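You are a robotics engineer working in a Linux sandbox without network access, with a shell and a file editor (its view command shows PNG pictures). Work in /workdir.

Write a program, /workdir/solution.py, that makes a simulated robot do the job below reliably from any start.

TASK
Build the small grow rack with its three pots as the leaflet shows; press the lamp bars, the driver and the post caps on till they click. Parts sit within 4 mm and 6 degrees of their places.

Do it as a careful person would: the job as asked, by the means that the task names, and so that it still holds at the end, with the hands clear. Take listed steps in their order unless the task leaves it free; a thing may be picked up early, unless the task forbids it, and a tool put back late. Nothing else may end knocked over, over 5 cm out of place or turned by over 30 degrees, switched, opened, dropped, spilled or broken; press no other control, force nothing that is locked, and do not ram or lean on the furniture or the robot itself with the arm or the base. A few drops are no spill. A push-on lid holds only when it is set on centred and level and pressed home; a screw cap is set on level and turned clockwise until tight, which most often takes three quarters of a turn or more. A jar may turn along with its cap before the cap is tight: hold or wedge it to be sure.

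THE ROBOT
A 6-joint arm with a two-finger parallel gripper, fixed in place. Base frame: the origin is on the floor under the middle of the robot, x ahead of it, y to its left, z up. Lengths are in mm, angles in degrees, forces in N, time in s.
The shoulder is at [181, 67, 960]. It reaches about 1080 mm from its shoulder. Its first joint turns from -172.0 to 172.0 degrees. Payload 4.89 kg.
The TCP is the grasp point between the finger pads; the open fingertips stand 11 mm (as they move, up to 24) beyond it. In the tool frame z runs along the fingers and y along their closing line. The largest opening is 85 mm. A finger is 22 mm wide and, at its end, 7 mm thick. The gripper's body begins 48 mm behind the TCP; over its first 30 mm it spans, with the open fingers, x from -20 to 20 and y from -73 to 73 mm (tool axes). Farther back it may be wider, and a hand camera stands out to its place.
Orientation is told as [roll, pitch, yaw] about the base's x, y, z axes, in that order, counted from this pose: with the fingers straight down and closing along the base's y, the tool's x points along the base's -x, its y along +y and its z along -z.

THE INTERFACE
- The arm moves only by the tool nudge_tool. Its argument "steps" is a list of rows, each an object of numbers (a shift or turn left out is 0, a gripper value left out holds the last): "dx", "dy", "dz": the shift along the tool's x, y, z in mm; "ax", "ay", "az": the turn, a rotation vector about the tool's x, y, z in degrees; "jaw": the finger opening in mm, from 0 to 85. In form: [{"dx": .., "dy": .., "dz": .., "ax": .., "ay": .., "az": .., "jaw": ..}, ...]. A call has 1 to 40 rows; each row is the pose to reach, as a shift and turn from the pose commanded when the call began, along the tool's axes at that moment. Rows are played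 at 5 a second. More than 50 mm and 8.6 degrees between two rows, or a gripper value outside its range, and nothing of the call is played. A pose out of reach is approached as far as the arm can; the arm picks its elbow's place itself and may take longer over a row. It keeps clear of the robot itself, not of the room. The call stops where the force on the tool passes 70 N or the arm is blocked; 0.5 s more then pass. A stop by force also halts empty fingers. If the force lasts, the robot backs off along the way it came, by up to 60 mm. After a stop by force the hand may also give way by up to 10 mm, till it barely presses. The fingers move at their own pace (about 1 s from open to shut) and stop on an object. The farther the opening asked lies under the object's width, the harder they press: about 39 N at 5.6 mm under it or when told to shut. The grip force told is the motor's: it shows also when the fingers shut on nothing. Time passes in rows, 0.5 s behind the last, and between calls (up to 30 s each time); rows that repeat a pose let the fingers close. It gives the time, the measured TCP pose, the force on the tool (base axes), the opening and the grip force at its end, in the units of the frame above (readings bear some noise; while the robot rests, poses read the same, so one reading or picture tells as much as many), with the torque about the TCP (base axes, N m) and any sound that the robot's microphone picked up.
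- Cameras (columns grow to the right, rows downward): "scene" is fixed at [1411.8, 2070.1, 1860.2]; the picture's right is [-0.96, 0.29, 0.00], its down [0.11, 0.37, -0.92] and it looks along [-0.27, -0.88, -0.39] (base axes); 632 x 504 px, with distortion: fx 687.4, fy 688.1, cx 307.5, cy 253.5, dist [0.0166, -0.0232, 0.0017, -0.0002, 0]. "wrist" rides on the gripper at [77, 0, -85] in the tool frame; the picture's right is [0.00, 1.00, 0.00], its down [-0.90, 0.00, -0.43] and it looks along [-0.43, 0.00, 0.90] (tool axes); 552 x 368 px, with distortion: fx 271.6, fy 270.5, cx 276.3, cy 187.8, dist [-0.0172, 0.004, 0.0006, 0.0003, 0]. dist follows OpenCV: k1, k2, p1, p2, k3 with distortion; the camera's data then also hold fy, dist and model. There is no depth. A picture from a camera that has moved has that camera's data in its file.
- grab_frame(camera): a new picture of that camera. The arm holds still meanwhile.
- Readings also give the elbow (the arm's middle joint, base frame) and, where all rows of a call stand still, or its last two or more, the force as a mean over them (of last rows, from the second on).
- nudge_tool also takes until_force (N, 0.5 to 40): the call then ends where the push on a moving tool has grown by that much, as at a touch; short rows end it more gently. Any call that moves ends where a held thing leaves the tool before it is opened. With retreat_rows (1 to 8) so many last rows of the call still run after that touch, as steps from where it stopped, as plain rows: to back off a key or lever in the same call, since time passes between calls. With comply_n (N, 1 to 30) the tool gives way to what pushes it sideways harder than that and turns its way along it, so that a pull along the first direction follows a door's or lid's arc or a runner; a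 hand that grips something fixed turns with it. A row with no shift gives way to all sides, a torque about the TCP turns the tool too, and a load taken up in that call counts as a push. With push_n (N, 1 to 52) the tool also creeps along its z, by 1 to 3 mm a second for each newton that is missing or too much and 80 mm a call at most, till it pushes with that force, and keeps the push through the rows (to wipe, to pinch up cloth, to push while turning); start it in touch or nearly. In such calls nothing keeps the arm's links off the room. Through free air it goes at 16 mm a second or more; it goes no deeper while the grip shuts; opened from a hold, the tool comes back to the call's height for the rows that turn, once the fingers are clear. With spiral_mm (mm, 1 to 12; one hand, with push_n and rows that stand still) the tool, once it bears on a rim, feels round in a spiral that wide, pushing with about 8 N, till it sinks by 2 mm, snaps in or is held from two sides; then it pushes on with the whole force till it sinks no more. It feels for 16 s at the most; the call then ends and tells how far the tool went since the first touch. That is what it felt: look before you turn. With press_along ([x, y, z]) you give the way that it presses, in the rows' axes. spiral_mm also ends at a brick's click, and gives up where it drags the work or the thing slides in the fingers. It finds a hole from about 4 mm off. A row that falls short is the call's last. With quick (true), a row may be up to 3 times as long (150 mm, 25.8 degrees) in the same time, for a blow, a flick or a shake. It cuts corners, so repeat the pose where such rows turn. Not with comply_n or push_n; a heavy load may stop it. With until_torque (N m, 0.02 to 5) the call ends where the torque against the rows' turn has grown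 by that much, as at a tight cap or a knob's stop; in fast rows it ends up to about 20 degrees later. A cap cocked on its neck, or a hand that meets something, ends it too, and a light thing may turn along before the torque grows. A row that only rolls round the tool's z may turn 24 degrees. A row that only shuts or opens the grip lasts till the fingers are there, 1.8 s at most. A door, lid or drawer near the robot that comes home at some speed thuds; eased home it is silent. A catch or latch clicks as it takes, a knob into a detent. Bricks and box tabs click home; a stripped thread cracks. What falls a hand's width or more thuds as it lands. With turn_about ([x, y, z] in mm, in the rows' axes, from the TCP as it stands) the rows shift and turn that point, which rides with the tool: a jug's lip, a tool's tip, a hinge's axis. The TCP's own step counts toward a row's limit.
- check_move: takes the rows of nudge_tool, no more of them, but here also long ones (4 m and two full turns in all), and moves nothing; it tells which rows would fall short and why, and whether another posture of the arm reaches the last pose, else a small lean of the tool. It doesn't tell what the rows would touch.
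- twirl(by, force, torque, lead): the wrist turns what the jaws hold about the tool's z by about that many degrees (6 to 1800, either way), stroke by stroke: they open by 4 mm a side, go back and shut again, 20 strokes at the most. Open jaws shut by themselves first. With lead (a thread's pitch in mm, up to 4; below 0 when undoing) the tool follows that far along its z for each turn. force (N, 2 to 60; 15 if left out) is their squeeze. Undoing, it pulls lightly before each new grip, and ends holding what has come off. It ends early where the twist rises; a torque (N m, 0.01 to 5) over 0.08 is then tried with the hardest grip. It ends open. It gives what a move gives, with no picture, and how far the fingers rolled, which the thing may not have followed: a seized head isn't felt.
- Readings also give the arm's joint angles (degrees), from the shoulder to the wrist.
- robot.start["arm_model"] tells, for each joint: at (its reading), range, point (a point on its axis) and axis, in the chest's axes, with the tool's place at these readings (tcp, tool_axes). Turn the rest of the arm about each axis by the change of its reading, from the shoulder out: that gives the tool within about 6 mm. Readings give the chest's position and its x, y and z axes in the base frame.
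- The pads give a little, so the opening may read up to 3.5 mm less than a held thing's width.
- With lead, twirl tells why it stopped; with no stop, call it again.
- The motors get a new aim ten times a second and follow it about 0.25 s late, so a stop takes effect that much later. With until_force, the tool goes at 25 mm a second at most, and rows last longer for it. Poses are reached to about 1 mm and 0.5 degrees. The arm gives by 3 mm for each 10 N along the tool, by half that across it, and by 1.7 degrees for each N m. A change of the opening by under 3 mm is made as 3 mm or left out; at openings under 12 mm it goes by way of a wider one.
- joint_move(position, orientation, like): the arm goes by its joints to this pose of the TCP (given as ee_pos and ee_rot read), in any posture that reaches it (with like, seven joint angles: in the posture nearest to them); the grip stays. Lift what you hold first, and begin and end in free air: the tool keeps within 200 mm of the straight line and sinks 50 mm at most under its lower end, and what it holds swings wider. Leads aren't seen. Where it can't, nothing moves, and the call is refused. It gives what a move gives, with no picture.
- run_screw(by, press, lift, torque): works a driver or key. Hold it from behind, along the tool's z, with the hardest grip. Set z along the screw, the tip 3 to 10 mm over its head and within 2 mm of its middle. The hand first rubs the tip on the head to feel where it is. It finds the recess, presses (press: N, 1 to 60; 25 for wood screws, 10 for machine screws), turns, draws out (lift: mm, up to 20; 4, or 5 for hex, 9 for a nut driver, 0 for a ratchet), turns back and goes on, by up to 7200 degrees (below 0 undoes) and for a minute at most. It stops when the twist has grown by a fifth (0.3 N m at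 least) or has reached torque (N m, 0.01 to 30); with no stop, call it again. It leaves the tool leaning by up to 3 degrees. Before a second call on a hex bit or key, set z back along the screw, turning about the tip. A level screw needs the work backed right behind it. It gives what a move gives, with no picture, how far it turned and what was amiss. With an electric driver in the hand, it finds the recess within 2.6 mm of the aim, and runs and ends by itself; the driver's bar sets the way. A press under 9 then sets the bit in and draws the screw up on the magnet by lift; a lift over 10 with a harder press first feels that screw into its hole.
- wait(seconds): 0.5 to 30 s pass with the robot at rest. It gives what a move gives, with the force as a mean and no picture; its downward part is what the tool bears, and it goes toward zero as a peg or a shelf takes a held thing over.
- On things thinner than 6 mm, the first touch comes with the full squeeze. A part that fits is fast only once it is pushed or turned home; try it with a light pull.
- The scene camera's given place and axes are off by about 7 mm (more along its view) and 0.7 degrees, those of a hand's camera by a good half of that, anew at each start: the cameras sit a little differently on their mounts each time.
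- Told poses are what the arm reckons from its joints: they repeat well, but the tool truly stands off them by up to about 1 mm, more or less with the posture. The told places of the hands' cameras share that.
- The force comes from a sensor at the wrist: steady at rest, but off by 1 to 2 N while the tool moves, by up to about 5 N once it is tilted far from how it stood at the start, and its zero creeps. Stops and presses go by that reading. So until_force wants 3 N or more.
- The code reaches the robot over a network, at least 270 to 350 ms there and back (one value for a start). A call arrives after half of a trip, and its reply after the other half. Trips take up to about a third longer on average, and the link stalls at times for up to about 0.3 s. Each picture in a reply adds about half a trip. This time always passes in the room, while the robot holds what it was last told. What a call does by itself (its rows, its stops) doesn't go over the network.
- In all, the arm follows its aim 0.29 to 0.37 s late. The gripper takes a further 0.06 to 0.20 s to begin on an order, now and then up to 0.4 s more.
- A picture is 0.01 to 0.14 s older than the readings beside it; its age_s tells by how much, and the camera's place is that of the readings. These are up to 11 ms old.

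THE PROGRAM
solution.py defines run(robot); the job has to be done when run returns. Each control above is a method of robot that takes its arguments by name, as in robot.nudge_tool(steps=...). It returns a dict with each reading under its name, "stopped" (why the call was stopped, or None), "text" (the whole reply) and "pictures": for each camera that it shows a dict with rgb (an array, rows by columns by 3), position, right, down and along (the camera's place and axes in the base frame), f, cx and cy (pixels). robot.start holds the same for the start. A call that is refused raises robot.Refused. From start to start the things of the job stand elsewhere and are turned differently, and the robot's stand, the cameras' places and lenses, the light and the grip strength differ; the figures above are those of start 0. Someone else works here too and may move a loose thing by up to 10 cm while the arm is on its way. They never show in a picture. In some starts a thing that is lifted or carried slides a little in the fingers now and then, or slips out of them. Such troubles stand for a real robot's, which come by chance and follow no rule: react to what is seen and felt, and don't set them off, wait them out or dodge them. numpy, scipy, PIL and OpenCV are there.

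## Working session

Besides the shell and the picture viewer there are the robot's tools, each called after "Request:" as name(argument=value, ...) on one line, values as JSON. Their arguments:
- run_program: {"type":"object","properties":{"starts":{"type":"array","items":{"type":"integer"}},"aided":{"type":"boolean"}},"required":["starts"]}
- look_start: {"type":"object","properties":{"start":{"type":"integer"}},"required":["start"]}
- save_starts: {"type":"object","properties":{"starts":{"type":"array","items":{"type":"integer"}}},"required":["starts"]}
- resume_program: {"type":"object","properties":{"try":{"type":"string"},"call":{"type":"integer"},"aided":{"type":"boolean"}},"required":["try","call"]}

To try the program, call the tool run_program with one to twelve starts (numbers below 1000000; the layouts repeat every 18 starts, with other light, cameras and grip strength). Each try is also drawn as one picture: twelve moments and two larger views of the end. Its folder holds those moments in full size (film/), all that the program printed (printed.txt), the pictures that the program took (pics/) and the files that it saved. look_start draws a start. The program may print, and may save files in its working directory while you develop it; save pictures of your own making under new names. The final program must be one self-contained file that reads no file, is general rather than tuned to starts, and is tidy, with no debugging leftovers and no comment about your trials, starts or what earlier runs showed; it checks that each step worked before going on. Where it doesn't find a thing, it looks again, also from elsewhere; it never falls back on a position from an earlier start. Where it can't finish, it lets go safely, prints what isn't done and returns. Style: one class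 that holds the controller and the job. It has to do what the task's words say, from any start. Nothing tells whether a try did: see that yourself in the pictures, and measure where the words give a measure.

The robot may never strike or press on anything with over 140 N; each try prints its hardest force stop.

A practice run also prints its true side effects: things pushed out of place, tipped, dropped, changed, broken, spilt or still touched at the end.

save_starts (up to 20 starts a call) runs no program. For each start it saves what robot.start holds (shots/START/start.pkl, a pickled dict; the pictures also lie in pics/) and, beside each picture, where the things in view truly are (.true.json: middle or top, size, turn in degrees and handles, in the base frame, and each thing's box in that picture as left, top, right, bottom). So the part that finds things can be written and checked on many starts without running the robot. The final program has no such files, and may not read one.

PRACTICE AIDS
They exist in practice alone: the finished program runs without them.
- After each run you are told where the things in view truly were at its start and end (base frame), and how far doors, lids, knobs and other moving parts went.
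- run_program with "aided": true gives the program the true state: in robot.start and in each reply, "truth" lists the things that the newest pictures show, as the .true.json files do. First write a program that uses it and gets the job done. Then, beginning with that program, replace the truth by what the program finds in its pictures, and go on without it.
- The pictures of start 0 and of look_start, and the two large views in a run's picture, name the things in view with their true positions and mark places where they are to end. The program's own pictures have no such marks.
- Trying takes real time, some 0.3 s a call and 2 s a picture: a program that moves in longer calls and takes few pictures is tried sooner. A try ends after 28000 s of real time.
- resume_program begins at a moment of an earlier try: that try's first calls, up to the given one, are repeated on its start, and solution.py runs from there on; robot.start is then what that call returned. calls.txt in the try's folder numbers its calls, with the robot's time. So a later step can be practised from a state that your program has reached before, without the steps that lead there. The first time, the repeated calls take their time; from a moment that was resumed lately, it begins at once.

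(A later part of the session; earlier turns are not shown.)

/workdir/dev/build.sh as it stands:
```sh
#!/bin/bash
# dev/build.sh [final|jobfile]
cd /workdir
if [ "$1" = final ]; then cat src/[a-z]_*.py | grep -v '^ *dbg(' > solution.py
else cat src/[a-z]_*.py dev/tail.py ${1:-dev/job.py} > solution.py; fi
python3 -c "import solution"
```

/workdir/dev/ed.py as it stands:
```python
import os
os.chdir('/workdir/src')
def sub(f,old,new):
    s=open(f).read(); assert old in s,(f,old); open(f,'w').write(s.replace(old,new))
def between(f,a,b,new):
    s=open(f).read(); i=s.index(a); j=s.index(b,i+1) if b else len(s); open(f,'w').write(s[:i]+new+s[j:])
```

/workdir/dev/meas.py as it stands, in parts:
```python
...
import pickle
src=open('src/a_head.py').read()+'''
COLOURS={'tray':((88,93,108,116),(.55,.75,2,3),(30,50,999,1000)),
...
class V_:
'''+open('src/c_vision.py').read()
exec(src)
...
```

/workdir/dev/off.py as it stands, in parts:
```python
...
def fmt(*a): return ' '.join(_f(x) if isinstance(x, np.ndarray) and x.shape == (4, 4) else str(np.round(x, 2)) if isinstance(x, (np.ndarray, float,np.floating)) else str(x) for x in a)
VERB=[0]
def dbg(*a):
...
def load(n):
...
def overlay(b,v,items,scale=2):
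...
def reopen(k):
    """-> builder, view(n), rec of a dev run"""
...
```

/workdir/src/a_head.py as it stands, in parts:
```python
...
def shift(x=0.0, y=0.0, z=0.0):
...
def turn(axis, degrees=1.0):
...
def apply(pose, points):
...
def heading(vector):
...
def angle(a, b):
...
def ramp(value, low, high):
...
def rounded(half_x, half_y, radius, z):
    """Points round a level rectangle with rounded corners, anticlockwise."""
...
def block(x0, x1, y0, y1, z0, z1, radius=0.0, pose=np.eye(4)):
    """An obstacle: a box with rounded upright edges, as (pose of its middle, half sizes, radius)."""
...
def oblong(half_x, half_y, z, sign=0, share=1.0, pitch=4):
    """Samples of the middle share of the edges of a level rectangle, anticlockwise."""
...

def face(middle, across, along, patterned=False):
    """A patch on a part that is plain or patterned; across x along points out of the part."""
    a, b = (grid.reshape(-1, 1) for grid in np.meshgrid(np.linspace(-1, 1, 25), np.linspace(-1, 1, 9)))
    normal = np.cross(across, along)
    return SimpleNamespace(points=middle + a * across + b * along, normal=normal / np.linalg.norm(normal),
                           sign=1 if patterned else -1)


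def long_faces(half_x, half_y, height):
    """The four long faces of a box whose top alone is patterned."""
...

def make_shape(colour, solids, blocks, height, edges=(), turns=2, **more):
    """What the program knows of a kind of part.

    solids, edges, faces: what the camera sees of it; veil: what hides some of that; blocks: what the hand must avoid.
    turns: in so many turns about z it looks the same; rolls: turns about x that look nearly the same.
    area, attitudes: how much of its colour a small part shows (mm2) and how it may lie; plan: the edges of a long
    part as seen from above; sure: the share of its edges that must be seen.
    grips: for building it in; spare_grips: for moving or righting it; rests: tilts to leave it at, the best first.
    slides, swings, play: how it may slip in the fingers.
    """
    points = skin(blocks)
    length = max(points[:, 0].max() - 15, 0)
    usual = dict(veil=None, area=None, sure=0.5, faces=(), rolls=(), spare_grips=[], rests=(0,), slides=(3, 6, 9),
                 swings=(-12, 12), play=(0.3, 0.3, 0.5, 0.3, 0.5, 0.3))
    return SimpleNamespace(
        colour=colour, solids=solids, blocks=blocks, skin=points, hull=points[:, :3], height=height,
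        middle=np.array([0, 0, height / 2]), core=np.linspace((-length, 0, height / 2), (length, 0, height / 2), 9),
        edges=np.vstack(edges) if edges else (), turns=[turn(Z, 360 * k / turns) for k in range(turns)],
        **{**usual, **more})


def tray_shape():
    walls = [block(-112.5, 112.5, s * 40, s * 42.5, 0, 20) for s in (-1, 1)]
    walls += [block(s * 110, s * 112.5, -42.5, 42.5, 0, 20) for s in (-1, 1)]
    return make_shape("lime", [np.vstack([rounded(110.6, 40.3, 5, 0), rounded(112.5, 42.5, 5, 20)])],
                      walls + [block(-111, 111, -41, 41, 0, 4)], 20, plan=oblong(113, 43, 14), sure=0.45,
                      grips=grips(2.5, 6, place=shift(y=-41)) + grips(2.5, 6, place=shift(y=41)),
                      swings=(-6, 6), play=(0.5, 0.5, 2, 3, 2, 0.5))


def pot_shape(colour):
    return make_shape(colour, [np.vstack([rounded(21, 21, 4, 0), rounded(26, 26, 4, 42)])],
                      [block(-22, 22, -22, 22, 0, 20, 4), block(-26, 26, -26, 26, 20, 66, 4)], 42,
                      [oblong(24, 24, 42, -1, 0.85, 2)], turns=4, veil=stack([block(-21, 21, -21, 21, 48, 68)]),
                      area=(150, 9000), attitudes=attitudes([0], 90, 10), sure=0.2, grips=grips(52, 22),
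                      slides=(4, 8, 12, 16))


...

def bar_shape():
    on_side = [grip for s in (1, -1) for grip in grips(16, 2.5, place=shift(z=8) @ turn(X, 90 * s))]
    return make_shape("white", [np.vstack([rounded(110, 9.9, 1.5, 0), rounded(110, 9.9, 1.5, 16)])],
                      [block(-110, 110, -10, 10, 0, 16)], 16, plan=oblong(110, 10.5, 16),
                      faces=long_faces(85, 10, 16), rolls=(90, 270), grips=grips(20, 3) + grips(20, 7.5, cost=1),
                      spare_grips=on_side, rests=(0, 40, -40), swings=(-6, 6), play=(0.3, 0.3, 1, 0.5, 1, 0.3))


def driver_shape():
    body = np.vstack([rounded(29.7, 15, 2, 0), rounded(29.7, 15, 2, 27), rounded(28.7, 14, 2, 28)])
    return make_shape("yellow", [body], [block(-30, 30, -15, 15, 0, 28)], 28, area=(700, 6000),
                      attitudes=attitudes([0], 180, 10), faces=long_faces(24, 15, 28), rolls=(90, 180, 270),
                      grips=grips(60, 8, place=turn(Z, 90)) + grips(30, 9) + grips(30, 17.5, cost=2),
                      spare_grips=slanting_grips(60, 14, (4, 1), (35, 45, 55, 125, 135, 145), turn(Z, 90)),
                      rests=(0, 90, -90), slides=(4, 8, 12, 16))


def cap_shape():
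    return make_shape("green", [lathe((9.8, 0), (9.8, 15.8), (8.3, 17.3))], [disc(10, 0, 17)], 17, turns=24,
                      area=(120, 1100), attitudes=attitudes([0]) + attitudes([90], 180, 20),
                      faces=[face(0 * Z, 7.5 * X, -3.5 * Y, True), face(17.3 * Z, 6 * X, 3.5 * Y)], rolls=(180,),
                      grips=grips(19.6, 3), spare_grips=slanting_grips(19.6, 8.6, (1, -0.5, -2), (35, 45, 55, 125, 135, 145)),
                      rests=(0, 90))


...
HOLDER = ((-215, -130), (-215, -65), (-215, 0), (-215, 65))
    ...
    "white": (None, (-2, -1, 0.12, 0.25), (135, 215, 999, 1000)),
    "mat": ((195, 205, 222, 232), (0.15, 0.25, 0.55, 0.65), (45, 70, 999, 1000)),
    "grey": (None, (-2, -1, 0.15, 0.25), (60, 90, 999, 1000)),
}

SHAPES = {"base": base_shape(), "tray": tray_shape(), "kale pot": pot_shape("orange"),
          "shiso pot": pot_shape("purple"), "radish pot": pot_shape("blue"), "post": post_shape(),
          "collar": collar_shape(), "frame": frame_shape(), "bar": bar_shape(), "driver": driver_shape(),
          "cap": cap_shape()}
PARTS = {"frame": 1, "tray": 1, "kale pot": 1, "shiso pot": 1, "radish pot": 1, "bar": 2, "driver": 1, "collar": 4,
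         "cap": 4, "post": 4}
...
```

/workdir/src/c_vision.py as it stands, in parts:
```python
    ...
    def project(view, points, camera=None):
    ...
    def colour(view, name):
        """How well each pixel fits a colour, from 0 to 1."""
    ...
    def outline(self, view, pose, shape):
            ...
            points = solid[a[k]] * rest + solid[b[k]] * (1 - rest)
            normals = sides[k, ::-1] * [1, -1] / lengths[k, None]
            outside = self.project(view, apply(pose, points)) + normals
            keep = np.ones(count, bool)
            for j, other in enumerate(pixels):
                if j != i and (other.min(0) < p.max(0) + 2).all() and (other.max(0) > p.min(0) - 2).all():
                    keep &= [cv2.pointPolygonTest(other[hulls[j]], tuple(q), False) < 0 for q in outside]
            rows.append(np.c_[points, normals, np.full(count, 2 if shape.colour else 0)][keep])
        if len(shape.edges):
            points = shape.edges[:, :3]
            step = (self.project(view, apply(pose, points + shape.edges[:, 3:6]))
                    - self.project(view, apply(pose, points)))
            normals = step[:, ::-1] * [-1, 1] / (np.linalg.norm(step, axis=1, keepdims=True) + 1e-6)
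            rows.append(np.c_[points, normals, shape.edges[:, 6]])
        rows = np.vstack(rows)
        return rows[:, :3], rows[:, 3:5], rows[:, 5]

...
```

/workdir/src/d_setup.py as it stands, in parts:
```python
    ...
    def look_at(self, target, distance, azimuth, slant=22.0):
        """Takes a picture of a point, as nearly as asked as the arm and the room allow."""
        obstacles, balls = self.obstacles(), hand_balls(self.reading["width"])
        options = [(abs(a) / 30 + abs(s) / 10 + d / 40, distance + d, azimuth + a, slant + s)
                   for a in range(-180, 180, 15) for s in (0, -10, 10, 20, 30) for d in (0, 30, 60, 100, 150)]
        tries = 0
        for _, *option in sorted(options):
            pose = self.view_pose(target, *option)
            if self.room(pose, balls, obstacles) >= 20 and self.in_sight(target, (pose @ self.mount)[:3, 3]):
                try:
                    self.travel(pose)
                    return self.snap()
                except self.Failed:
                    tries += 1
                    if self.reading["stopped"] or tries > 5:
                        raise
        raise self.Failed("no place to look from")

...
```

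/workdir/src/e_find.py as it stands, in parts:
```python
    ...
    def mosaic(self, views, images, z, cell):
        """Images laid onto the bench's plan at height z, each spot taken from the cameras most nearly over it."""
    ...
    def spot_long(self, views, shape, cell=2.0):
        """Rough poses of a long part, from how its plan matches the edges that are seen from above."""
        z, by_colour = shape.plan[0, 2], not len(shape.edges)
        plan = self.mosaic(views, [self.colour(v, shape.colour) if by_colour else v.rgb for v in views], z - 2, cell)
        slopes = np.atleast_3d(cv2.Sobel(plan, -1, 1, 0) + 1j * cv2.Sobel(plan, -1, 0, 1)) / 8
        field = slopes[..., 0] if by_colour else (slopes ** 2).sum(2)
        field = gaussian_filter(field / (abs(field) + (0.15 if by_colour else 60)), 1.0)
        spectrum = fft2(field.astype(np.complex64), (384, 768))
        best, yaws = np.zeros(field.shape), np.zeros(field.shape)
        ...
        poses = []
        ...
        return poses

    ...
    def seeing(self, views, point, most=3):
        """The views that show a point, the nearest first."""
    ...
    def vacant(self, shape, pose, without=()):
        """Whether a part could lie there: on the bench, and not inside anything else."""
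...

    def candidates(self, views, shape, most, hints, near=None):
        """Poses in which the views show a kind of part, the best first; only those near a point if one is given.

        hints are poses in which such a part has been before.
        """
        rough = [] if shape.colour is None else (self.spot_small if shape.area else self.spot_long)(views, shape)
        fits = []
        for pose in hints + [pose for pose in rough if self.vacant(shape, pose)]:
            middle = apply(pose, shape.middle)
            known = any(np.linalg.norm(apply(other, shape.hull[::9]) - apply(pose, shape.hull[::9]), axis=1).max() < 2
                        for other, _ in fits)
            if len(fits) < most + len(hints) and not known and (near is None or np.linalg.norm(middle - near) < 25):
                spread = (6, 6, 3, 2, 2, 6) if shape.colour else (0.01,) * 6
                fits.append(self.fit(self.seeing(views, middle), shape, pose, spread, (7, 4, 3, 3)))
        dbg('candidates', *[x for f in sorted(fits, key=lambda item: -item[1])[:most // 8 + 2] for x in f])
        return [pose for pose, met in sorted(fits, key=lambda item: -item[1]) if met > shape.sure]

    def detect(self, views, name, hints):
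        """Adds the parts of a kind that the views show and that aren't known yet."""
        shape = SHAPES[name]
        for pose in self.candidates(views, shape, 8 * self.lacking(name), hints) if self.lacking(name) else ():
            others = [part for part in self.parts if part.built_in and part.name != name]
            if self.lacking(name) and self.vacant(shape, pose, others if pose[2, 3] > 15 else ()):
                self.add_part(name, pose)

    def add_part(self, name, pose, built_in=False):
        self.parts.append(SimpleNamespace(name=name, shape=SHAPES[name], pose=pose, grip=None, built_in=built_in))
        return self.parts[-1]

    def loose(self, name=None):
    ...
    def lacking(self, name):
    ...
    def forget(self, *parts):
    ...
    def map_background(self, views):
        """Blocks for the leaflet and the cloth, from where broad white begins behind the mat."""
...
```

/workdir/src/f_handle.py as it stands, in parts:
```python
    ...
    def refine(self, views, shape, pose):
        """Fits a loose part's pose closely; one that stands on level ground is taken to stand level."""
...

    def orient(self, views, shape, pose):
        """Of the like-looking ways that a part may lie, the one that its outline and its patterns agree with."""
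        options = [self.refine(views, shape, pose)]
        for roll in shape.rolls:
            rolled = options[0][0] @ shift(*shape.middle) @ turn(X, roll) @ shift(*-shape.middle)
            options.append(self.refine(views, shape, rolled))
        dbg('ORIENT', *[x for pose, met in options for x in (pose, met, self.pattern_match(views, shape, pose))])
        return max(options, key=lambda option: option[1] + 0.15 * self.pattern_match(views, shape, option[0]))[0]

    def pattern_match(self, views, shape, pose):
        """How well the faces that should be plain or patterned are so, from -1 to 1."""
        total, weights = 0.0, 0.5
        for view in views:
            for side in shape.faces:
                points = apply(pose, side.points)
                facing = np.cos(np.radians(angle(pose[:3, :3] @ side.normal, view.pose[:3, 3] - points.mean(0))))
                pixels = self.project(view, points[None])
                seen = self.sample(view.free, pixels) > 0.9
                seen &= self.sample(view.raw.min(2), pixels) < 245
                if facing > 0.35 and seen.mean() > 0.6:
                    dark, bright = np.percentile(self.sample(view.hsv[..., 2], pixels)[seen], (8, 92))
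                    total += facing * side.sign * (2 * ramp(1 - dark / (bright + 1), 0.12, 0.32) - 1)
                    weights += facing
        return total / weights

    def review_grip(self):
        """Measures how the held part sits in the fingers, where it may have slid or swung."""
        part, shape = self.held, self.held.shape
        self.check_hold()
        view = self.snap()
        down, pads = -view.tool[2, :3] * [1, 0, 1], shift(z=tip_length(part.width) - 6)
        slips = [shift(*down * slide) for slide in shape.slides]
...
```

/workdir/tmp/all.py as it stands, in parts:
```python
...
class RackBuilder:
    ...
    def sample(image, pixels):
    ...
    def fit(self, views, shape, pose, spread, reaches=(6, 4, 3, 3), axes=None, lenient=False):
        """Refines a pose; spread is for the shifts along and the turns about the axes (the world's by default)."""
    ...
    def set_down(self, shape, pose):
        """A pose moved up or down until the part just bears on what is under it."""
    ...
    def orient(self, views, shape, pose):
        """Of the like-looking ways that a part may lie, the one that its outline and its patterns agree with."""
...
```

View /workdir/tmp/a.png

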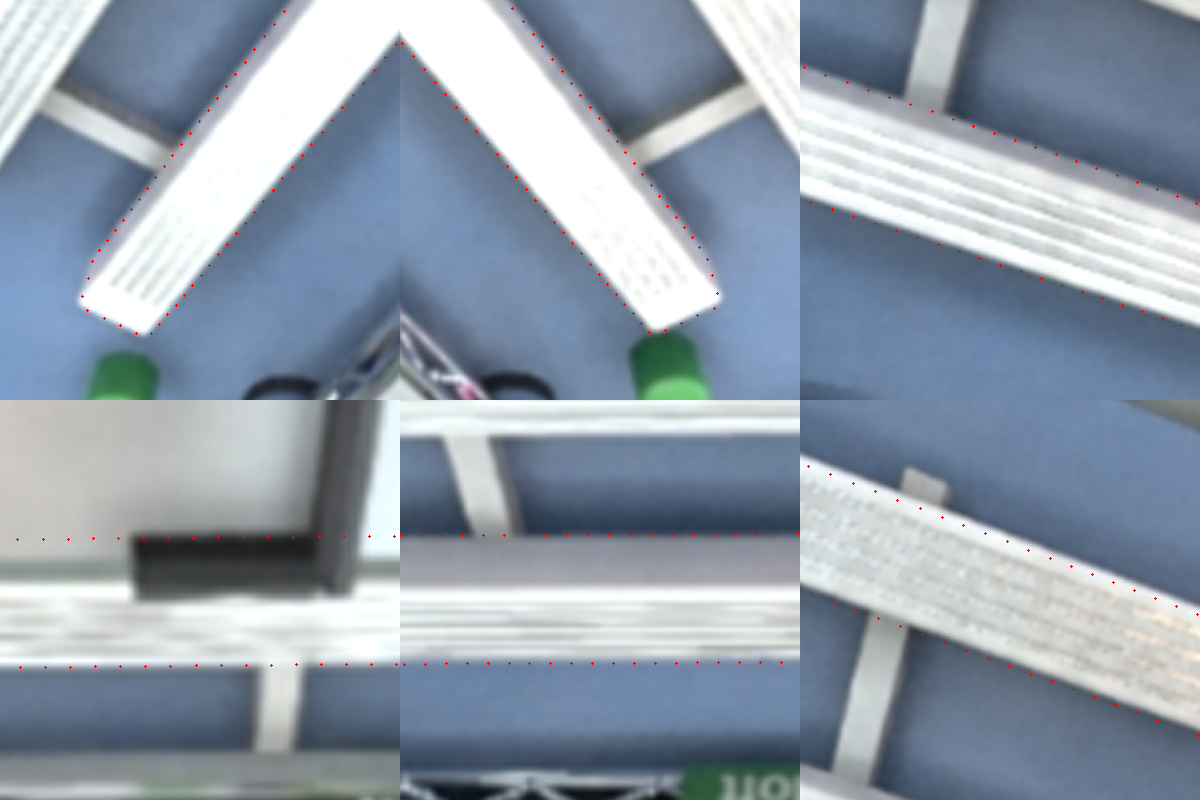

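```bash
cd /workdir && python3 - <<'EOF'
exec(open('dev/ed.py').read())
between('a_head.py','def bar_shape','def driver_shape','''def bar_shape():
    sides = [shift(z=8) @ turn(X, roll) for roll in (90, -90)]
    lids = [(Z, oblong(109.8, 9.8, 16, 1))]
    for side in sides:
        rim = oblong(109.8, 7.8, 10, 1)
        lids.append((side[:3, 2], np.c_[apply(side, rim[:, :3]), rim[:, 3:6] @ side[:3, :3].T, rim[:, 6]]))
    return make_shape("pale", [np.vstack([rounded(110, 9.9, 1.5, 0), rounded(110, 9.9, 1.5, 16)])],
                      [block(-110, 110, -10, 10, 0, 16)], 16, lids=lids, plan=oblong(110, 10.5, 16), plan_colour="white",
                      sure=0.35, faces=long_faces(85, 10, 16), rolls=(90, 270),
                      grips=grips(20, 3) + grips(20, 7.5, cost=1),
                      spare_grips=grips(16, 2.5, place=sides[0]) + grips(16, 2.5, place=sides[1]), rests=(0, 40, -40),
                      swings=(-6, 6), play=(0.3, 0.3, 1, 0.5, 1, 0.3))


''')
sub('a_head.py','usual = dict(veil=None,','usual = dict(lids=(), plan_colour=None, veil=None,')
sub('a_head.py','plan=oblong(113, 43, 14), sure=0.45,','plan=oblong(113, 43, 14), plan_colour="lime", sure=0.45,')
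sub('a_head.py','''    "mat": ((195''','''    "pale": (None, (-2, -1, 0.2, 0.32), (70, 110, 999, 1000)),
    "mat": ((195''')
sub('a_head.py','''    "grey": (None, (-2, -1, 0.15, 0.25), (60, 90, 999, 1000)),
''','')
sub('a_head.py','edges=np.vstack(edges) if edges else (),','edges=list(edges),')
sub('a_head.py','oblong(24, 24, 42, -1','oblong(24.4, 24.4, 42, -1')
sub('c_vision.py','''        if len(shape.edges):
            points = shape.edges[:, :3]
            step = (self.project(view, apply(pose, points + shape.edges[:, 3:6]))
                    - self.project(view, apply(pose, points)))
''','''        edges = shape.edges + [rim for normal, rim in shape.lids if pose[2, :3] @ normal > 0.6]
        if edges:
            edges = np.vstack(edges)
            points = edges[:, :3]
            step = self.project(view, apply(pose, points + edges[:, 3:6])) - self.project(view, apply(pose, points))
''')
sub('c_vision.py','normals, shape.edges[:, 6]])','normals, edges[:, 6]])')
sub('e_find.py','''        z, by_colour = shape.plan[0, 2], not len(shape.edges)
        plan = self.mosaic(views, [self.colour(v, shape.colour) if by_colour else v.rgb for v in views], z - 2, cell)''','''        z, by_colour = shape.plan[0, 2], shape.plan_colour
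        plan = self.mosaic(views, [self.colour(v, by_colour) if by_colour else v.rgb for v in views], z - 2, cell)''')
sub('d_setup.py','options = [(abs(a) / 30 + abs(s) / 10','options = [(abs(a) * (slant + 4) / 1000 + abs(s) / 10')
EOF
cat > dev/det.py <<'EOF'
exec(open('dev/off.py').read())
VERB[0]=len(sys.argv)>3
names=sys.argv[2].split(',') if len(sys.argv)>2 else list(PARTS)
for n in eval(sys.argv[1]):
    b,vs,tr=load(n); sv=vs[4:9]; t0=time.time()
    b.background=b.map_background(sv)
    o=f'{n}:'
    for name in names:
        b.detect(sv,name,[shift(x,y) for x,y in HOLDER] if name=='post' else []); ps=b.loose(name)
        if b.lacking(name): o+=f' {name} MISSING{b.lacking(name)}'
        for p in ps:
            ts=[t for t in tr if t.name==name]
            m=apply(p.pose,p.shape.middle)
            if name=='cap':
                if p.pose[2,2]<.8: o+=f' cap({m[0]:.0f},{m[1]:.0f},lying)'
                continue
            t=min(ts,key=lambda t:np.linalg.norm(t.c-m)); e=np.linalg.norm((t.c-m)[:2])
            per=360/len(p.shape.turns)
            ey=(heading(p.pose[:3,0])-t.yaw+per/2)%per-per/2 if per>20 else 0
            if e>4 or abs(ey)>3: o+=f' {name} ERR {e:.1f} {ey:.0f}'
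            if name=='bar':
                P=b.orient(b.seeing(vs[4:],m,4),p.shape,p.pose); o+=f' bar tilt {angle(P[:3,2],Z):.0f}/{t.tilt} {np.round(apply(P,p.shape.middle)-t.c)} up_y {P[1,2]:.1f}'
    print(o,f'{time.time()-t0:.1f}s')
EOF
python3 - <<'EOF'
exec(open('dev/off.py').read())
VERB[0]=1
b,view,R=reopen('016')
vs=[view(n) for n in (371,373,375)]
b.forget(*b.loose('bar'))
P=b.candidates(vs,SHAPES['bar'],6,[],np.array([0,-129,15.]))
b.orient(vs,SHAPES['bar'],P[0])
b,view,R=reopen('016')
for f in R['fits']:
    if f[2]=='post' and f[6] and f[6][0]==(0.6, 0.6, 1, 0.4, 0.4, 0.01):
        print(fmt(f[4],f[5]))
EOF
python3 dev/det.py "range(18)" bar
```

```text
candidates [0.5 -129.3 5.8|2.0 0.0 -0.0] 0.98
ORIENT [0.5 -129.9 6.3|0.0 -0.0 -0.0] 0.97 -0.13 [0.5 -121.9 13.7|83.8 -0.2 -0.1] 0.92 0.3 [0.5 -137.8 15.4|-96.2 -0.2 -0.1] 0.92 -0.09
0: bar tilt 11/13 [-1. -0. -1.] up_y -0.2 bar tilt 96/0 [ 0.  1. -2.] up_y 1.0 2.9s
1: bar tilt 0/0 [-0.  1. -1.] up_y 0.0 bar tilt 84/0 [-1.  0.  4.] up_y 1.0 2.7s
2: bar tilt 84/0 [-1.  1. -2.] up_y -1.0 bar tilt 89/90 [-1. -1. -0.] up_y -1.0 2.7s
3: bar tilt 0/0 [ 0. -1. -1.] up_y -0.0 bar tilt 85/0 [ 1.  0. -2.] up_y -1.0 2.7s
4: bar tilt 0/0 [-1. -1. -0.] up_y -0.0 bar tilt 85/0 [-1.  0. -2.] up_y -1.0 2.9s
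5: bar tilt 85/0 [ 1.  1. -2.] up_y -1.0 bar ERR 414.5 5 bar tilt 11/0 [303. 296. -23.] up_y -0.2 2.8s
6: bar tilt 85/0 [-0.  2. -1.] up_y -1.0 bar ERR 372.4 1 bar tilt 101/0 [255. 289. -22.] up_y -1.0 2.7s
7: bar tilt 0/0 [-0.  0. -0.] up_y -0.0 bar tilt 0/0 [-0.  0. -0.] up_y -0.0 2.8s
8: bar tilt 0/0 [ 0. -0.  0.] up_y -0.0 bar tilt 84/0 [-0.  1. -1.] up_y -1.0 2.8s
9: bar tilt 79/0 [ 0.  1. -1.] up_y -1.0 bar tilt 84/0 [ 1.  2. -2.] up_y -1.0 2.9s
10: bar tilt 3/2 [-0. -0.  0.] up_y -0.0 bar tilt 0/0 [-0. -1. -0.] up_y -0.0 2.6s
11: bar tilt 0/0 [-0.  0. -1.] up_y -0.0 bar tilt 0/0 [-0. -0. -1.] up_y 0.0 3.0s
12: bar tilt 0/0 [ 0.  0. -1.] up_y -0.0 bar tilt 85/0 [ 1.  1. -2.] up_y -1.0 2.7s
13: bar tilt 0/0 [-0. -1. -1.] up_y -0.0 bar tilt 85/0 [ 1.  0. -2.] up_y -1.0 2.9s
14: bar tilt 0/0 [-1. -1. -1.] up_y -0.0 bar tilt 85/0 [-1. -1.  0.] up_y -1.0 3.0s
15: bar tilt 80/0 [ 0.  0. -0.] up_y -1.0 bar tilt 84/0 [ 0.  1. -2.] up_y -1.0 3.1s
16: bar tilt 0/0 [ 0.  0. -0.] up_y -0.0 bar tilt 84/0 [ 0.  1. -2.] up_y -1.0 2.9s
17: bar tilt 0/0 [-0. -1. -0.] up_y -0.0 bar tilt 0/0 [-0. -1. -0.] up_y 0.0 2.9sTraceback (most recent call last):
  File "<stdin>", line 10, in <module>
ValueError: The truth value of an array with more than one element is ambiguous. Use a.any() or a.all()
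```

```bash
cd /workdir && python3 - <<'EOF'
exec(open('dev/ed.py').read())
sub('a_head.py','lids = [(Z, oblong(109.8, 9.8, 16, 1))]','lids = [(Z, oblong(109.8, 9.8, 15.2, 1))]')
between('a_head.py','def face(','def make_shape','''def face(middle, along, across, patterned=False):
    """A patch on a part that is plain or patterned across; along x across points out of the part."""
    a, b = np.meshgrid(np.linspace(-1, 1, 25), np.linspace(-1, 1, 15))
    normal = np.cross(along, across)
    return SimpleNamespace(points=middle + a[..., None] * along + b[..., None] * across,
                           normal=normal / np.linalg.norm(normal), sign=1 if patterned else -1)


def long_faces(half_x, half_y, height):
    """The four long faces of a box whose top alone is patterned."""
    x, y, z, middle = half_x * X, (half_y - 3.5) * Y, (height / 2 - 3.5) * Z, height / 2 * Z
    return [face(2 * middle, x, y, True), face(0 * middle, x, -y), face(middle - half_y * Y, x, z),
            face(middle + half_y * Y, x, -z)]


''')
sub('a_head.py','face(0 * Z, 7.5 * X, -3.5 * Y, True), face(17.3 * Z, 6 * X, 3.5 * Y)','face(0 * Z, 2 * X, -7.8 * Y, True), face(17.3 * Z, 2 * X, 6 * Y)')
between('f_handle.py','    def orient','    def review_grip','''    def orient(self, views, shape, pose):
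        """Of the like-looking ways that a part may lie, the one that its outline, height and patterns agree with."""
        def likelihood(option):
            pose, met = option
            gap = abs(self.set_down(shape, pose)[2, 3] - pose[2, 3])
            return met - 0.2 * ramp(gap, 0.7, 4) + 0.15 * self.pattern_match(views, shape, pose)

        options = [self.refine(views, shape, pose)]
        for roll in shape.rolls:
            rolled = options[0][0] @ shift(*shape.middle) @ turn(X, roll) @ shift(*-shape.middle)
            options.append(self.refine(views, shape, rolled))
        dbg('ORIENT', *[x for pose, met in options for x in (pose, met, self.pattern_match(views, shape, pose), likelihood((pose, met)))])
        return max(options, key=likelihood)[0]

    def pattern_match(self, views, shape, pose):
        """How well the faces that should be plain or patterned are so, from -1 to 1."""
        total, weights = 0.0, 0.5
        for view in views:
            for side in shape.faces:
                points = apply(pose, side.points)
                facing = np.cos(np.radians(angle(pose[:3, :3] @ side.normal, view.pose[:3, 3] - points.mean((0, 1)))))
                pixels = self.project(view, points)
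                seen = (self.sample(view.free, pixels).min(0) > 0.9) & (self.sample(view.raw.min(2), pixels).mean(0) < 240)
                if facing > 0.35 and seen.mean() > 0.4:
                    values = self.sample(view.hsv[..., 2], pixels)[:, seen]
                    contrast = np.percentile(np.ptp(values, axis=0) / (values.max(0) + 1), 65)
                    total += facing * side.sign * (2 * ramp(contrast, 0.05, 0.25) - 1)
                    weights += facing
        return total / weights

''')
EOF
python3 - <<'EOF'
exec(open('dev/off.py').read())
VERB[0]=1
b,view,R=reopen('016')
vs=[view(n) for n in (371,373,375)]
b.forget(*b.loose('bar'))
P=b.candidates(vs,SHAPES['bar'],6,[],np.array([0,-129,15.]))
b.orient(vs,SHAPES['bar'],P[0])
EOF
python3 dev/det.py "range(18)" bar | sed 's/\[[^]]*\]//g';  python3 dev/det.py "[5,6,1,2]" bar v | grep candid | cut -c1-250; grep "^CHECK post" runs/016*/log.txt | cut -c1-110
```

```text
candidates [0.5 -129.4 6.1|1.3 0.0 -0.0] 0.98
ORIENT [0.5 -129.8 6.5|0.0 -0.0 -0.0] 0.98 0.25 1.01 [0.5 -121.9 13.6|83.8 -0.2 -0.1] 0.92 0.01 0.75 [0.5 -137.8 15.4|-96.2 -0.2 -0.1] 0.92 -0.39 0.69
0: bar tilt 0/0  up_y -0.0 bar tilt 12/13  up_y -0.2 3.9s
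1: bar tilt 0/0  up_y 0.0 bar tilt 0/0  up_y 0.0 3.9s
2: bar tilt 0/0  up_y -0.0 bar ERR 300.1 -0 bar tilt 35/0  up_y 0.6 3.7s
3: bar tilt 0/0  up_y -0.0 bar tilt 0/0  up_y 0.0 3.7s
4: bar tilt 0/0  up_y -0.0 bar tilt 0/0  up_y -0.0 3.8s
5: bar tilt 0/0  up_y 0.0 bar ERR 414.8 5 bar tilt 103/0  up_y -1.0 3.6s
6: bar tilt 0/0  up_y -0.0 bar ERR 373.0 1 bar tilt 10/0  up_y -0.2 3.6s
7: bar tilt 0/0  up_y -0.0 bar tilt 0/0  up_y -0.0 3.4s
8: bar tilt 0/0  up_y -0.0 bar tilt 0/0  up_y -0.0 3.4s
9: bar tilt 0/0  up_y -0.0 bar tilt 0/0  up_y -0.0 3.5s
10: bar tilt 2/2  up_y -0.0 bar tilt 0/0  up_y -0.0 3.2s
11: bar tilt 0/0  up_y -0.0 bar tilt 0/0  up_y 0.0 3.3s
12: bar tilt 0/0  up_y -0.0 bar tilt 0/0  up_y -0.0 3.3s
13: bar tilt 0/0  up_y -0.0 bar tilt 0/0  up_y -0.0 3.4s
14: bar tilt 0/0  up_y -0.0 bar tilt 0/0  up_y -0.0 3.6s
15: bar tilt 0/0  up_y -0.0 bar tilt 0/0  up_y 0.0 3.7s
16: bar tilt 0/0  up_y -0.0 bar tilt 0/0  up_y 0.0 3.6s
17: bar tilt 0/0  up_y -0.0 bar tilt 0/0  up_y 0.0 3.6s
candidates [0.2 -129.9 7.9|3.1 -0.3 -0.1] 0.82 [84.8 -253.6 -13.1|16.9 4.5 0.6] 0.73 [-93.5 -130.7 13.3|-5.1 4.1 179.0] 0.57 [300.3 156.2 -4.9|7.0 0.7 5.1] 0.5
candidates [0.0 -129.4 6.6|3.1 0.2 0.1] 0.86 [-99.4 -130.4 11.2|3.2 -1.9 -0.6] 0.55 [251.1 146.1 -3.6|4.7 -1.0 0.9] 0.49 [225.7 146.6 -4.7|4.9 -0.4 1.5] 0.48
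candidates [13.1 -138.7 7.9|-2.8 0.3 177.2] 0.91 [30.2 -140.0 10.8|-3.6 1.3 177.0] 0.82 [-98.4 -247.7 -8.3|-4.7 -0.1 3.8] 0.76 [101.6 185.9 -9.5|-18.9 0.6 -0.3] 0.59
candidates [-0.0 -129.9 6.7|1.0 0.1 -0.0] 0.93 [147.3 129.3 -9.8|-22.5 -0.3 -0.2] 0.68 [157.3 129.4 -9.9|-22.4 -0.5 -0.4] 0.68 [109.8 129.2 -9.6|-22.4 0.4 0.2] 0.67
CHECK post [135.1 62.1 6.0|0.0 -0.0 89.9] [135.2 62.8 5.5|-0.1 -0.2 89.9] 0.79 [135.3 63.0 5.6|-0.2 -0.3 89.2]
CHECK post [134.9 -61.4 6.0|0.0 -0.0 90.1] [135.4 -61.7 5.7|-0.1 -0.1 90.1] 0.79 [138.1 -63.7 5.7|-1.1 0.7 90.
CHECK post [-135.1 62.0 6.0|0.0 -0.0 90.1] [-135.6 62.0 6.0|0.1 -0.3 90.1] 0.81 [-136.0 62.2 5.9|0.3 -0.4 89.5
CHECK post [-135.2 -62.5 6.0|0.0 -0.0 90.1] [-135.0 -62.2 5.9|0.3 -0.1 90.1] 0.8 [-135.1 -62.1 6.0|0.3 -0.2 90
```

```bash
cd /workdir && python3 - <<'EOF'
exec(open('dev/ed.py').read())
between('e_find.py','    def candidates(','    def detect(','''    def candidates(self, views, shape, most, hints, near=None):
        """Poses in which the views show a kind of part, the best first; only those near a point if one is given.

        hints are poses in which such a part has been before.
        """
        rough = [] if shape.colour is None else (self.spot_small if shape.area else self.spot_long)(views, shape)
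        fits = []
        for k, pose in enumerate(hints + [pose for pose in rough if self.vacant(shape, pose)]):
            middle = apply(pose, shape.middle)
            known = any(np.linalg.norm(apply(other, shape.hull) - apply(pose, shape.hull), axis=1).max() < 2
                        for other, _ in fits)
            if len(fits) < most + len(hints) and not known and (near is None or np.linalg.norm(middle - near) < 25):
                starts = [pose] + [self.set_down(shape, self.rolled(shape, pose, 90))] * bool(shape.lids)
                options = [self.fit(self.seeing(views, middle), shape, start,
                                    (6, 6, 3, 2, 2, 6) if shape.colour else (0.01,) * 6, (7, 4, 3, 3)) for start in starts]
                fits.append(max(((fitted, met - self.afloat(shape, fitted) * (pose[2, 3] < 15 or k >= len(hints)))
                                 for fitted, met in options), key=lambda item: item[1]))
        dbg('candidates', *[x for f in sorted(fits, key=lambda item: -item[1])[:most // 8 + 2] for x in f])
        return [pose for pose, met in sorted(fits, key=lambda item: -item[1]) if met > shape.sure]

    @staticmethod
    def rolled(shape, pose, degrees):
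        return pose @ shift(*shape.middle) @ turn(X, degrees) @ shift(*-shape.middle)

    def afloat(self, shape, pose):
        """How much it speaks against a pose that the part wouldn't bear on the ground in it."""
        return 0.2 * ramp(abs(self.set_down(shape, pose)[2, 3] - pose[2, 3]), 1, 4.5)

''')
between('f_handle.py','        def likelihood(option):','    def pattern_match','''        def likelihood(option):
            return option[1] - self.afloat(shape, option[0]) + 0.15 * self.pattern_match(views, shape, option[0])

        options = [self.refine(views, shape, pose)]
        options += [self.refine(views, shape, self.rolled(shape, options[0][0], roll)) for roll in shape.rolls]
        dbg('ORIENT', *[x for pose, met in options for x in (pose, met, self.pattern_match(views, shape, pose), likelihood((pose, met)))])
        return max((option for option in options if option[0][2, 2] > -0.7 or not shape.lids), key=likelihood)[0]

''')
sub('a_head.py','sure=0.35, faces=long_faces(85, 10, 16), rolls=(90, 270),','faces=long_faces(85, 10, 16), rolls=(90, 180, 270),')
EOF
python3 dev/det.py "range(18)" | sed 's/\[[^]]*\]//g; s/bar tilt 0\/0  up_y -*0.0//g'; dev/build.sh
```

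```text
0: bar tilt 12/13  up_y -0.2  cap(-126,128,lying) 7.2s
1:   7.2s
2:  bar tilt 89/90  up_y -1.0 7.2s
3:   6.9s
4:   6.6s
5:  bar tilt 91/90  up_y 1.0 6.6s
6:  bar tilt 90/90  up_y -1.0 7.2s
7:   cap(24,-240,lying) 6.8s
8:   cap MISSING1 7.0s
9:   7.2s
10: bar tilt 2/2  up_y -0.0  cap(-135,-234,lying) 6.7s
11:   7.4s
12:   7.0s
13:   7.1s
14:   cap(223,-233,lying) cap(-49,151,lying) 7.2s
15:   cap(-124,-243,lying) 7.3s
16:   6.8s
17:   6.8s
```

Request:
run_program(starts=[12])

```text
start 12: the program ran to its end; ended at 1138 s after 466 calls; force stops 0; side effects: none; picture: runs/017_start12/film.png
truly, at the start (base frame, mm): drip tray middle [382.0, -403.0, 758.0], turned -45.0 degrees; kale pot middle [535.0, -421.0, 780.0], turned 88.0 degrees; shiso pot middle [358.0, -222.0, 780.0], turned -46.0 degrees; radish pot middle [453.0, -332.0, 780.0], turned -132.0 degrees; chrome post middle [746.0, 81.0, 835.0], turned -135.0 degrees; tapered collar middle [390.0, -168.0, 758.0], turned 124.0 degrees; chrome post middle [792.0, 35.0, 835.0], turned -135.0 degrees; tapered collar middle [454.0, -225.0, 758.0], turned -135.0 degrees; chrome post middle [838.0, -11.0, 835.0], turned -135.0 degrees; tapered collar middle [496.0, -267.0, 758.0], turned -135.0 degrees; chrome post middle [884.0, -57.0, 835.0], turned -135.0 degrees; tapered collar middle [539.0, -322.0, 758.0], turned -64.0 degrees; lamp frame middle [906.0, 187.0, 760.0], turned 157.0 degrees; lamp bar middle [594.0, -71.0, 763.0], turned -135.0 degrees; lamp bar middle [555.0, -32.0, 763.0], turned -135.0 degrees; clip-on driver middle [587.0, -361.0, 762.0], turned -45.0 degrees
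truly, at the end (base frame, mm): drip tray middle [684.0, -163.0, 782.0], turned -135.0 degrees; kale pot middle [737.0, -111.0, 808.0], turned 44.0 degrees; shiso pot middle [685.0, -164.0, 808.0], turned -136.0 degrees; radish pot middle [632.0, -215.0, 808.0], turned 135.0 degrees; chrome post middle [738.0, -23.0, 841.0], turned -135.0 degrees; chrome post middle [547.0, -214.0, 841.0], turned -135.0 degrees; chrome post middle [825.0, -111.0, 841.0], turned -135.0 degrees; chrome post middle [634.0, -302.0, 841.0], turned -135.0 degrees; lamp frame middle [686.0, -164.0, 906.0], turned 45.0 degrees; lamp bar middle [712.0, -189.0, 920.0], turned 45.0 degrees; lamp bar middle [661.0, -138.0, 920.0], turned 45.0 degrees; post cap middle [503.0, -192.0, 756.0], turned 147.0 degrees; post cap middle [710.0, 16.0, 756.0], turned -2.0 degrees; post cap middle [436.0, -108.0, 756.0], turned 65.0 degrees; post cap middle [514.0, 8.0, 748.0], turned 115.0 degrees
Trying again: the arm stopped: stopped in row 4: the held thing left the tool; the commanded pose is now the measured one.
Trying again: the arm stopped: stopped in row 4: the held thing left the tool; the commanded pose is now the measured one.
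Traceback (most recent call last):
  File "solution.py", line 1461, in run
    job(b, rec)
    ~~~^^^^^^^^
  File "solution.py", line 1469, in job
    b.build()
    ~~~~~~~^^
  File "solution.py", line 1428, in build
    raise self.Failed(label)
<run_path>.Failed: driver
```

```bash
cd /workdir && awk '/^===== bar/{n++} n==1' runs/017*/log.txt | grep -vE "pic$|candid|ORIENT" | sed -n '/^DOWN/,/^CHECK/p' | cut -c1-220;  awk '/^===== bar/{n++} n==2' runs/017*/log.txt | grep -E "^(DOWN|PRESS|CHECK|TROU|INSP|PLAN|GRIP|HOVER|=====)|sound|stopped in row 4" | cut -c1-200
```

```text
DOWN bar [0.1 -0.2 2.3|-0.1 0.1 -0.3]
  #377 t925.8 n26 {'until_force': 35} [-0.0 38.3 190.9|0.3 0.2 -0.1] w 20.1 g 35.2 F [-0.2 -0.1  1.5] heard: snap stopped in row 22: FORCE; 
PRESS bar [-0.4 1.4 1.2|0.4 0.2 -0.2]
  #378 t927.6 n2  [0.2 37.1 189.7|-0.2 -0.0 -0.1] w 36.0 g 0.0 F [-0.6  0.2  0.4]
  #379 t930.1 n7  [0.2 37.0 249.8|-0.2 -0.0 -0.1] w 36.0 g 0.1 F [ 0.1 -0.2 -1. ]
  #380 t932.4 n2  [0.3 37.1 249.7|-0.2 -0.0 -0.1] w 85.2 g 0.1 F [ 0.4 -0.2 -1.1]
  #381 t935.0 n8  [-46.7 4.6 290.7|-0.0 -14.5 35.1] w 85.2 g 0.1 F [-0.9  0.1  0.4]
  #383 t940.5 n19  [47.2 4.2 291.4|-0.1 -14.4 145.0] w 85.2 g 0.0 F [-0.5  0.1 -0. ]
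BASE [0.0 0.1 -0.0|0.0 0.0 -0.0] 0.89
CHECK bar [0.4 36.7 163.8|0.0 -0.0 0.1] [0.4 37.0 163.9|0.1 -0.0 -0.1] 0.75 [0.3 37.5 163.8|2.1 -0.1 -0.2] 0.75
===== bar [0.4 -35.3 163.8|0.0 -0.0 0.1]
INSPECT bar [0.0 -184.9 6.4|0.0 -0.0 -0.0]
PLAN 1.42 [-0.0 0.0 26.9|180.0 0.0 180.0] [0.0 -184.9 6.4|-0.0 0.0 180.0] [0.4 -35.3 163.8|0.0 -0.0 0.1] 36 36
HOVER bar [0.0 -184.9 6.4|-0.0 0.0 180.0] [0.3 -185.0 6.5|-0.0 0.0 180.0] 0.96
GRIP bar [ 0.02 -0.32 -0.84] [-0.13  0.16  0.09] [0.99 0.87 0.87 0.87 0.87 0.87]
GRIP bar [ 0.05 -0.36 -0.59] [-0.13  0.33  0.1 ] [0.88 0.77 0.77 0.77 0.73 0.76]
DOWN bar [-0.4 0.4 1.6|0.1 0.2 -0.0]
PRESS bar [-0.7 1.0 0.6|0.2 0.2 -0.0]
CHECK bar [0.4 -35.3 163.8|0.0 -0.0 0.1] [0.5 -34.9 163.5|0.0 -0.0 0.0] 0.78 [0.5 -34.7 163.5|0.7 -0.2 -0.0] 0.78
===== driver [0.4 0.7 163.8|0.0 -0.0 0.1]
INSPECT driver [209.7 70.1 -0.6|-0.0 -0.0 90.0]
PLAN 1.84 [-0.0 -0.0 26.8|180.0 0.0 -90.0] [209.7 70.1 -0.6|-0.0 -0.0 90.0] [0.4 0.7 163.8|0.0 -0.0 0.1] 76 76
HOVER driver [209.7 70.1 -0.6|-0.0 -0.0 90.0] [209.1 70.0 -0.7|0.0 -0.0 90.0] 0.77
GRIP driver [-3.32  0.15 -0.69] [  0.07 -12.32  -0.18] [0.46 0.2  0.18 0.2  0.05 0.74 0.27]
  #425 t1046.5 n24  [209.6 70.2 179.7|0.0 0.1 179.8] w 10.0 g 1.2 F [ 0.3  0.6 -1.3] stopped in row 4: the held thing left the tool; the commanded pose is now the measured one
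TROUBLE the arm stopped: stopped in row 4: the held thing left the tool; the commanded pose is now the measured one
===== driver [0.4 0.7 163.8|0.0 -0.0 0.1]
INSPECT driver [210.6 71.3 -0.5|-0.0 -0.0 89.0]
PLAN 1.83 [-0.0 -0.0 26.8|180.0 0.0 -90.0] [210.6 71.3 -0.5|-0.0 -0.0 89.0] [0.4 0.7 163.8|0.0 -0.0 0.1] 76 76
HOVER driver [210.6 71.3 -0.5|-0.0 -0.0 89.0] [209.7 71.5 -0.7|0.0 -0.0 89.1] 0.85
GRIP driver [-3.43  0.   -0.66] [  0.1  -12.4   -0.13] [0.46 0.2  0.17 0.2  0.04 0.76 0.3 ]
  #453 t1111.5 n24  [209.9 71.0 180.1|-0.1 0.2 178.8] w 6.5 g 1.4 F [ 0.  -0.1 -1.4] stopped in row 4: the held thing left the tool; the commanded pose is now the measured one
TROUBLE the arm stopped: stopped in row 4: the held thing left the tool; the commanded pose is now the measured one
```

```bash
cd /workdir; grep -E "^  #(41[6-9]|42[0-6]) " runs/017*/log.txt | cut -c1-150; python3 dev/fits.py 017 "419!,424!,417" 368 3
```

```text
  #416 pic
  #417 t1026.4 n2  [237.0 92.0 62.1|0.2 25.5 35.0] w 76.3 g 0.0 F [ 1.3  1.  -0.4]
  #418 t1033.5 n30  [209.8 70.2 86.9|0.0 0.0 179.8] w 76.3 g 0.1 F [0.4 0.  0.1]
  #419 pic
  #420 t1035.5 n2  [209.4 69.9 67.7|0.1 0.0 179.8] w 76.3 g 0.0 F [-0.4 -0.2 -0.8]
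  #421 t1038.8 n11 {'until_force': 6} [209.3 70.5 26.2|0.0 0.0 179.8] w 76.3 g 0.1 F [-0.1 -0.1  0.6]
  #422 t1041.6 n2  [209.3 70.5 26.4|0.1 0.0 179.8] w 60.0 g 35.7 F [-0.2  0.2  0.3]
  #423 t1044.1 n7  [209.6 70.1 66.4|0.1 0.0 179.8] w 60.0 g 35.3 F [-0.3 -0.4 -1.6]
  #424 pic
  #425 t1046.5 n24  [209.6 70.2 179.7|0.0 0.1 179.8] w 10.0 g 1.2 F [ 0.3  0.6 -1.3] stopped in row 4: the held thing left the tool; the commanded pos
  #426 t1048.4 n2  [209.6 70.2 179.6|0.0 0.1 179.8] w 20.1 g 0.1 F [ 0.2  0.4 -1.1]Traceback (most recent call last):
  File "/workdir/dev/fits.py", line 5, in <module>
    n=int(w.strip('!')); v=view(n); fs=[f for f in R['fits'] if n in f[1]]
                           ~~~~^^^
  File "<string>", line 61, in view
KeyError: 417
```

View /workdir/tmp/a.png

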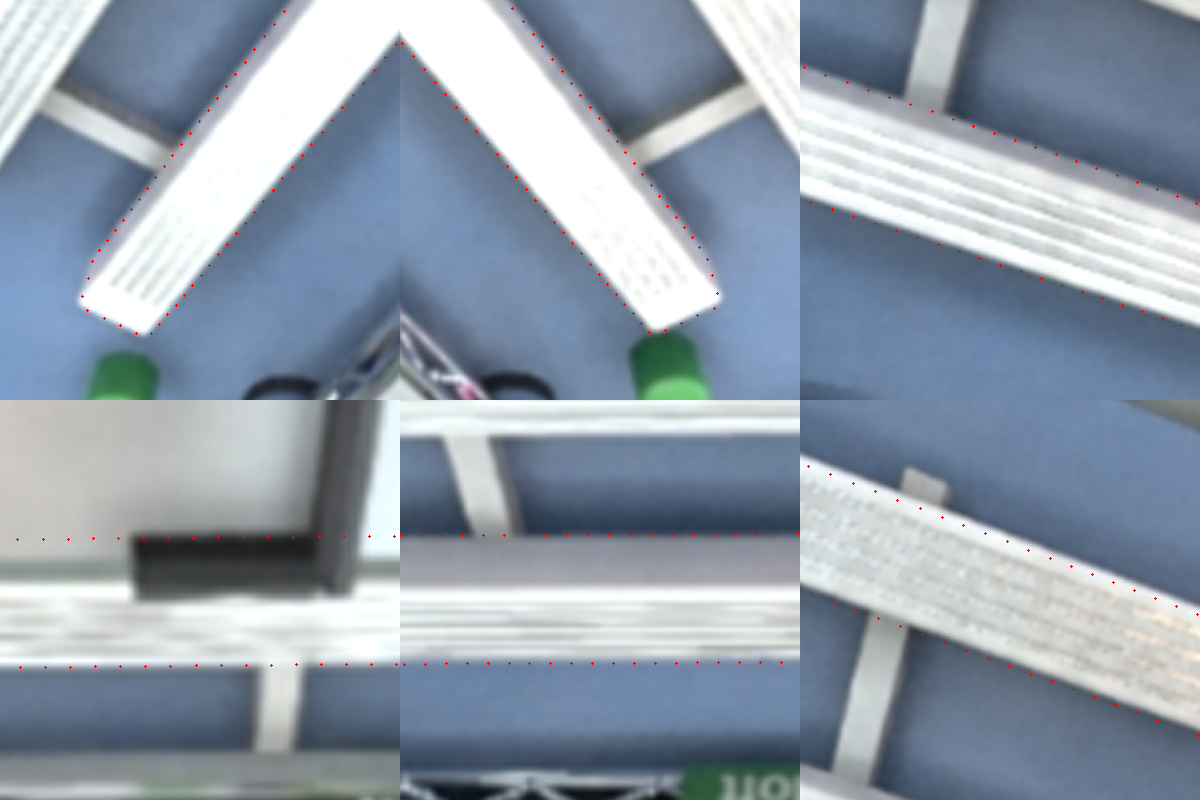

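```bash
cd /workdir && python3 - <<'EOF'
exec(open('dev/off.py').read())
b,view,R=reopen('017')
ims=[]
f=[f for f in R['fits'] if 424 in f[1]][0]
v=view(424); ims.append(overlay(b,v,[(SHAPES['driver'],f[3])],1)[60:,100:450])
v=view(419); ims.append(overlay(b,v,[],1)[60:,100:450])
v=view(416); ims.append(overlay(b,v,[],1)[30:338,100:450])
cv2.imwrite('tmp/a.png',np.hstack(ims))
EOF
```

```text
(no output)
```

View /workdir/tmp/a.png

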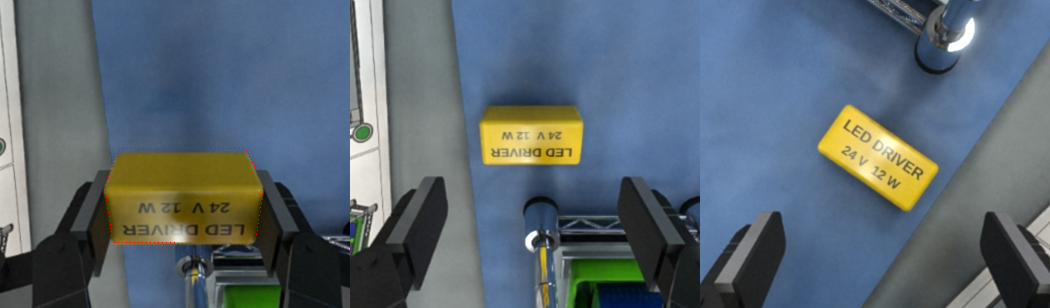

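```bash
cd /workdir && cat > solution.py <<'EOF'
def run(robot):
    for k in range(7):
        r = robot.nudge_tool(steps=[dict(dz=-10), dict(dz=-20)])
        print(r['ee_pos'][2], r['width'], r['gripper_force'], r['wrist_force'], r['stopped'])
        if r['stopped']: break
    robot.grab_frame(camera='wrist')
EOF
sed -n '423,427p' runs/017*/calls.txt | cut -c1-200
```

```text
423 1044.1 s nudge_tool
424 1044.5 s grab_frame
425 1046.5 s nudge_tool
426 1048.4 s nudge_tool
427 1050.4 s nudge_tool
```

Request:
resume_program(try="017_start12", call=424)

```text
start 12: the program ran to its end; ended at 1047 s after 2 calls; force stops 0; side effects: none; picture: runs/018_start12/film.png
truly, at the start (base frame, mm): drip tray middle [382.0, -403.0, 758.0], turned -45.0 degrees; kale pot middle [535.0, -421.0, 780.0], turned 88.0 degrees; shiso pot middle [358.0, -222.0, 780.0], turned -46.0 degrees; radish pot middle [453.0, -332.0, 780.0], turned -132.0 degrees; chrome post middle [746.0, 81.0, 835.0], turned -135.0 degrees; tapered collar middle [390.0, -168.0, 758.0], turned 124.0 degrees; chrome post middle [792.0, 35.0, 835.0], turned -135.0 degrees; tapered collar middle [454.0, -225.0, 758.0], turned -135.0 degrees; chrome post middle [838.0, -11.0, 835.0], turned -135.0 degrees; tapered collar middle [496.0, -267.0, 758.0], turned -135.0 degrees; chrome post middle [884.0, -57.0, 835.0], turned -135.0 degrees; tapered collar middle [539.0, -322.0, 758.0], turned -64.0 degrees; lamp frame middle [906.0, 187.0, 760.0], turned 157.0 degrees; lamp bar middle [594.0, -71.0, 763.0], turned -135.0 degrees; lamp bar middle [555.0, -32.0, 763.0], turned -135.0 degrees; clip-on driver middle [587.0, -361.0, 762.0], turned -45.0 degrees
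truly, at the end (base frame, mm): drip tray middle [684.0, -163.0, 782.0], turned -135.0 degrees; kale pot middle [737.0, -111.0, 808.0], turned 44.0 degrees; shiso pot middle [685.0, -164.0, 808.0], turned -136.0 degrees; radish pot middle [632.0, -215.0, 808.0], turned 135.0 degrees; chrome post middle [738.0, -23.0, 841.0], turned -135.0 degrees; chrome post middle [547.0, -214.0, 841.0], turned -135.0 degrees; chrome post middle [825.0, -111.0, 841.0], turned -135.0 degrees; chrome post middle [634.0, -302.0, 841.0], turned -135.0 degrees; lamp frame middle [686.0, -164.0, 906.0], turned 45.0 degrees; lamp bar middle [712.0, -189.0, 920.0], turned 45.0 degrees; lamp bar middle [661.0, -138.0, 920.0], turned 45.0 degrees; clip-on driver middle [587.0, -361.0, 762.0], turned -45.0 degrees; post cap middle [503.0, -192.0, 756.0], turned 147.0 degrees; post cap middle [710.0, 16.0, 756.0], turned -2.0 degrees; post cap middle [436.0, -108.0, 756.0], turned 65.0 degrees; post cap middle [514.0, 8.0, 748.0], turned 115.0 degrees
834.3 43.2 0.7 [0.5, -0.2, -1.1] stopped in row 2: the held thing left the tool; the commanded pose is now the measured one
```

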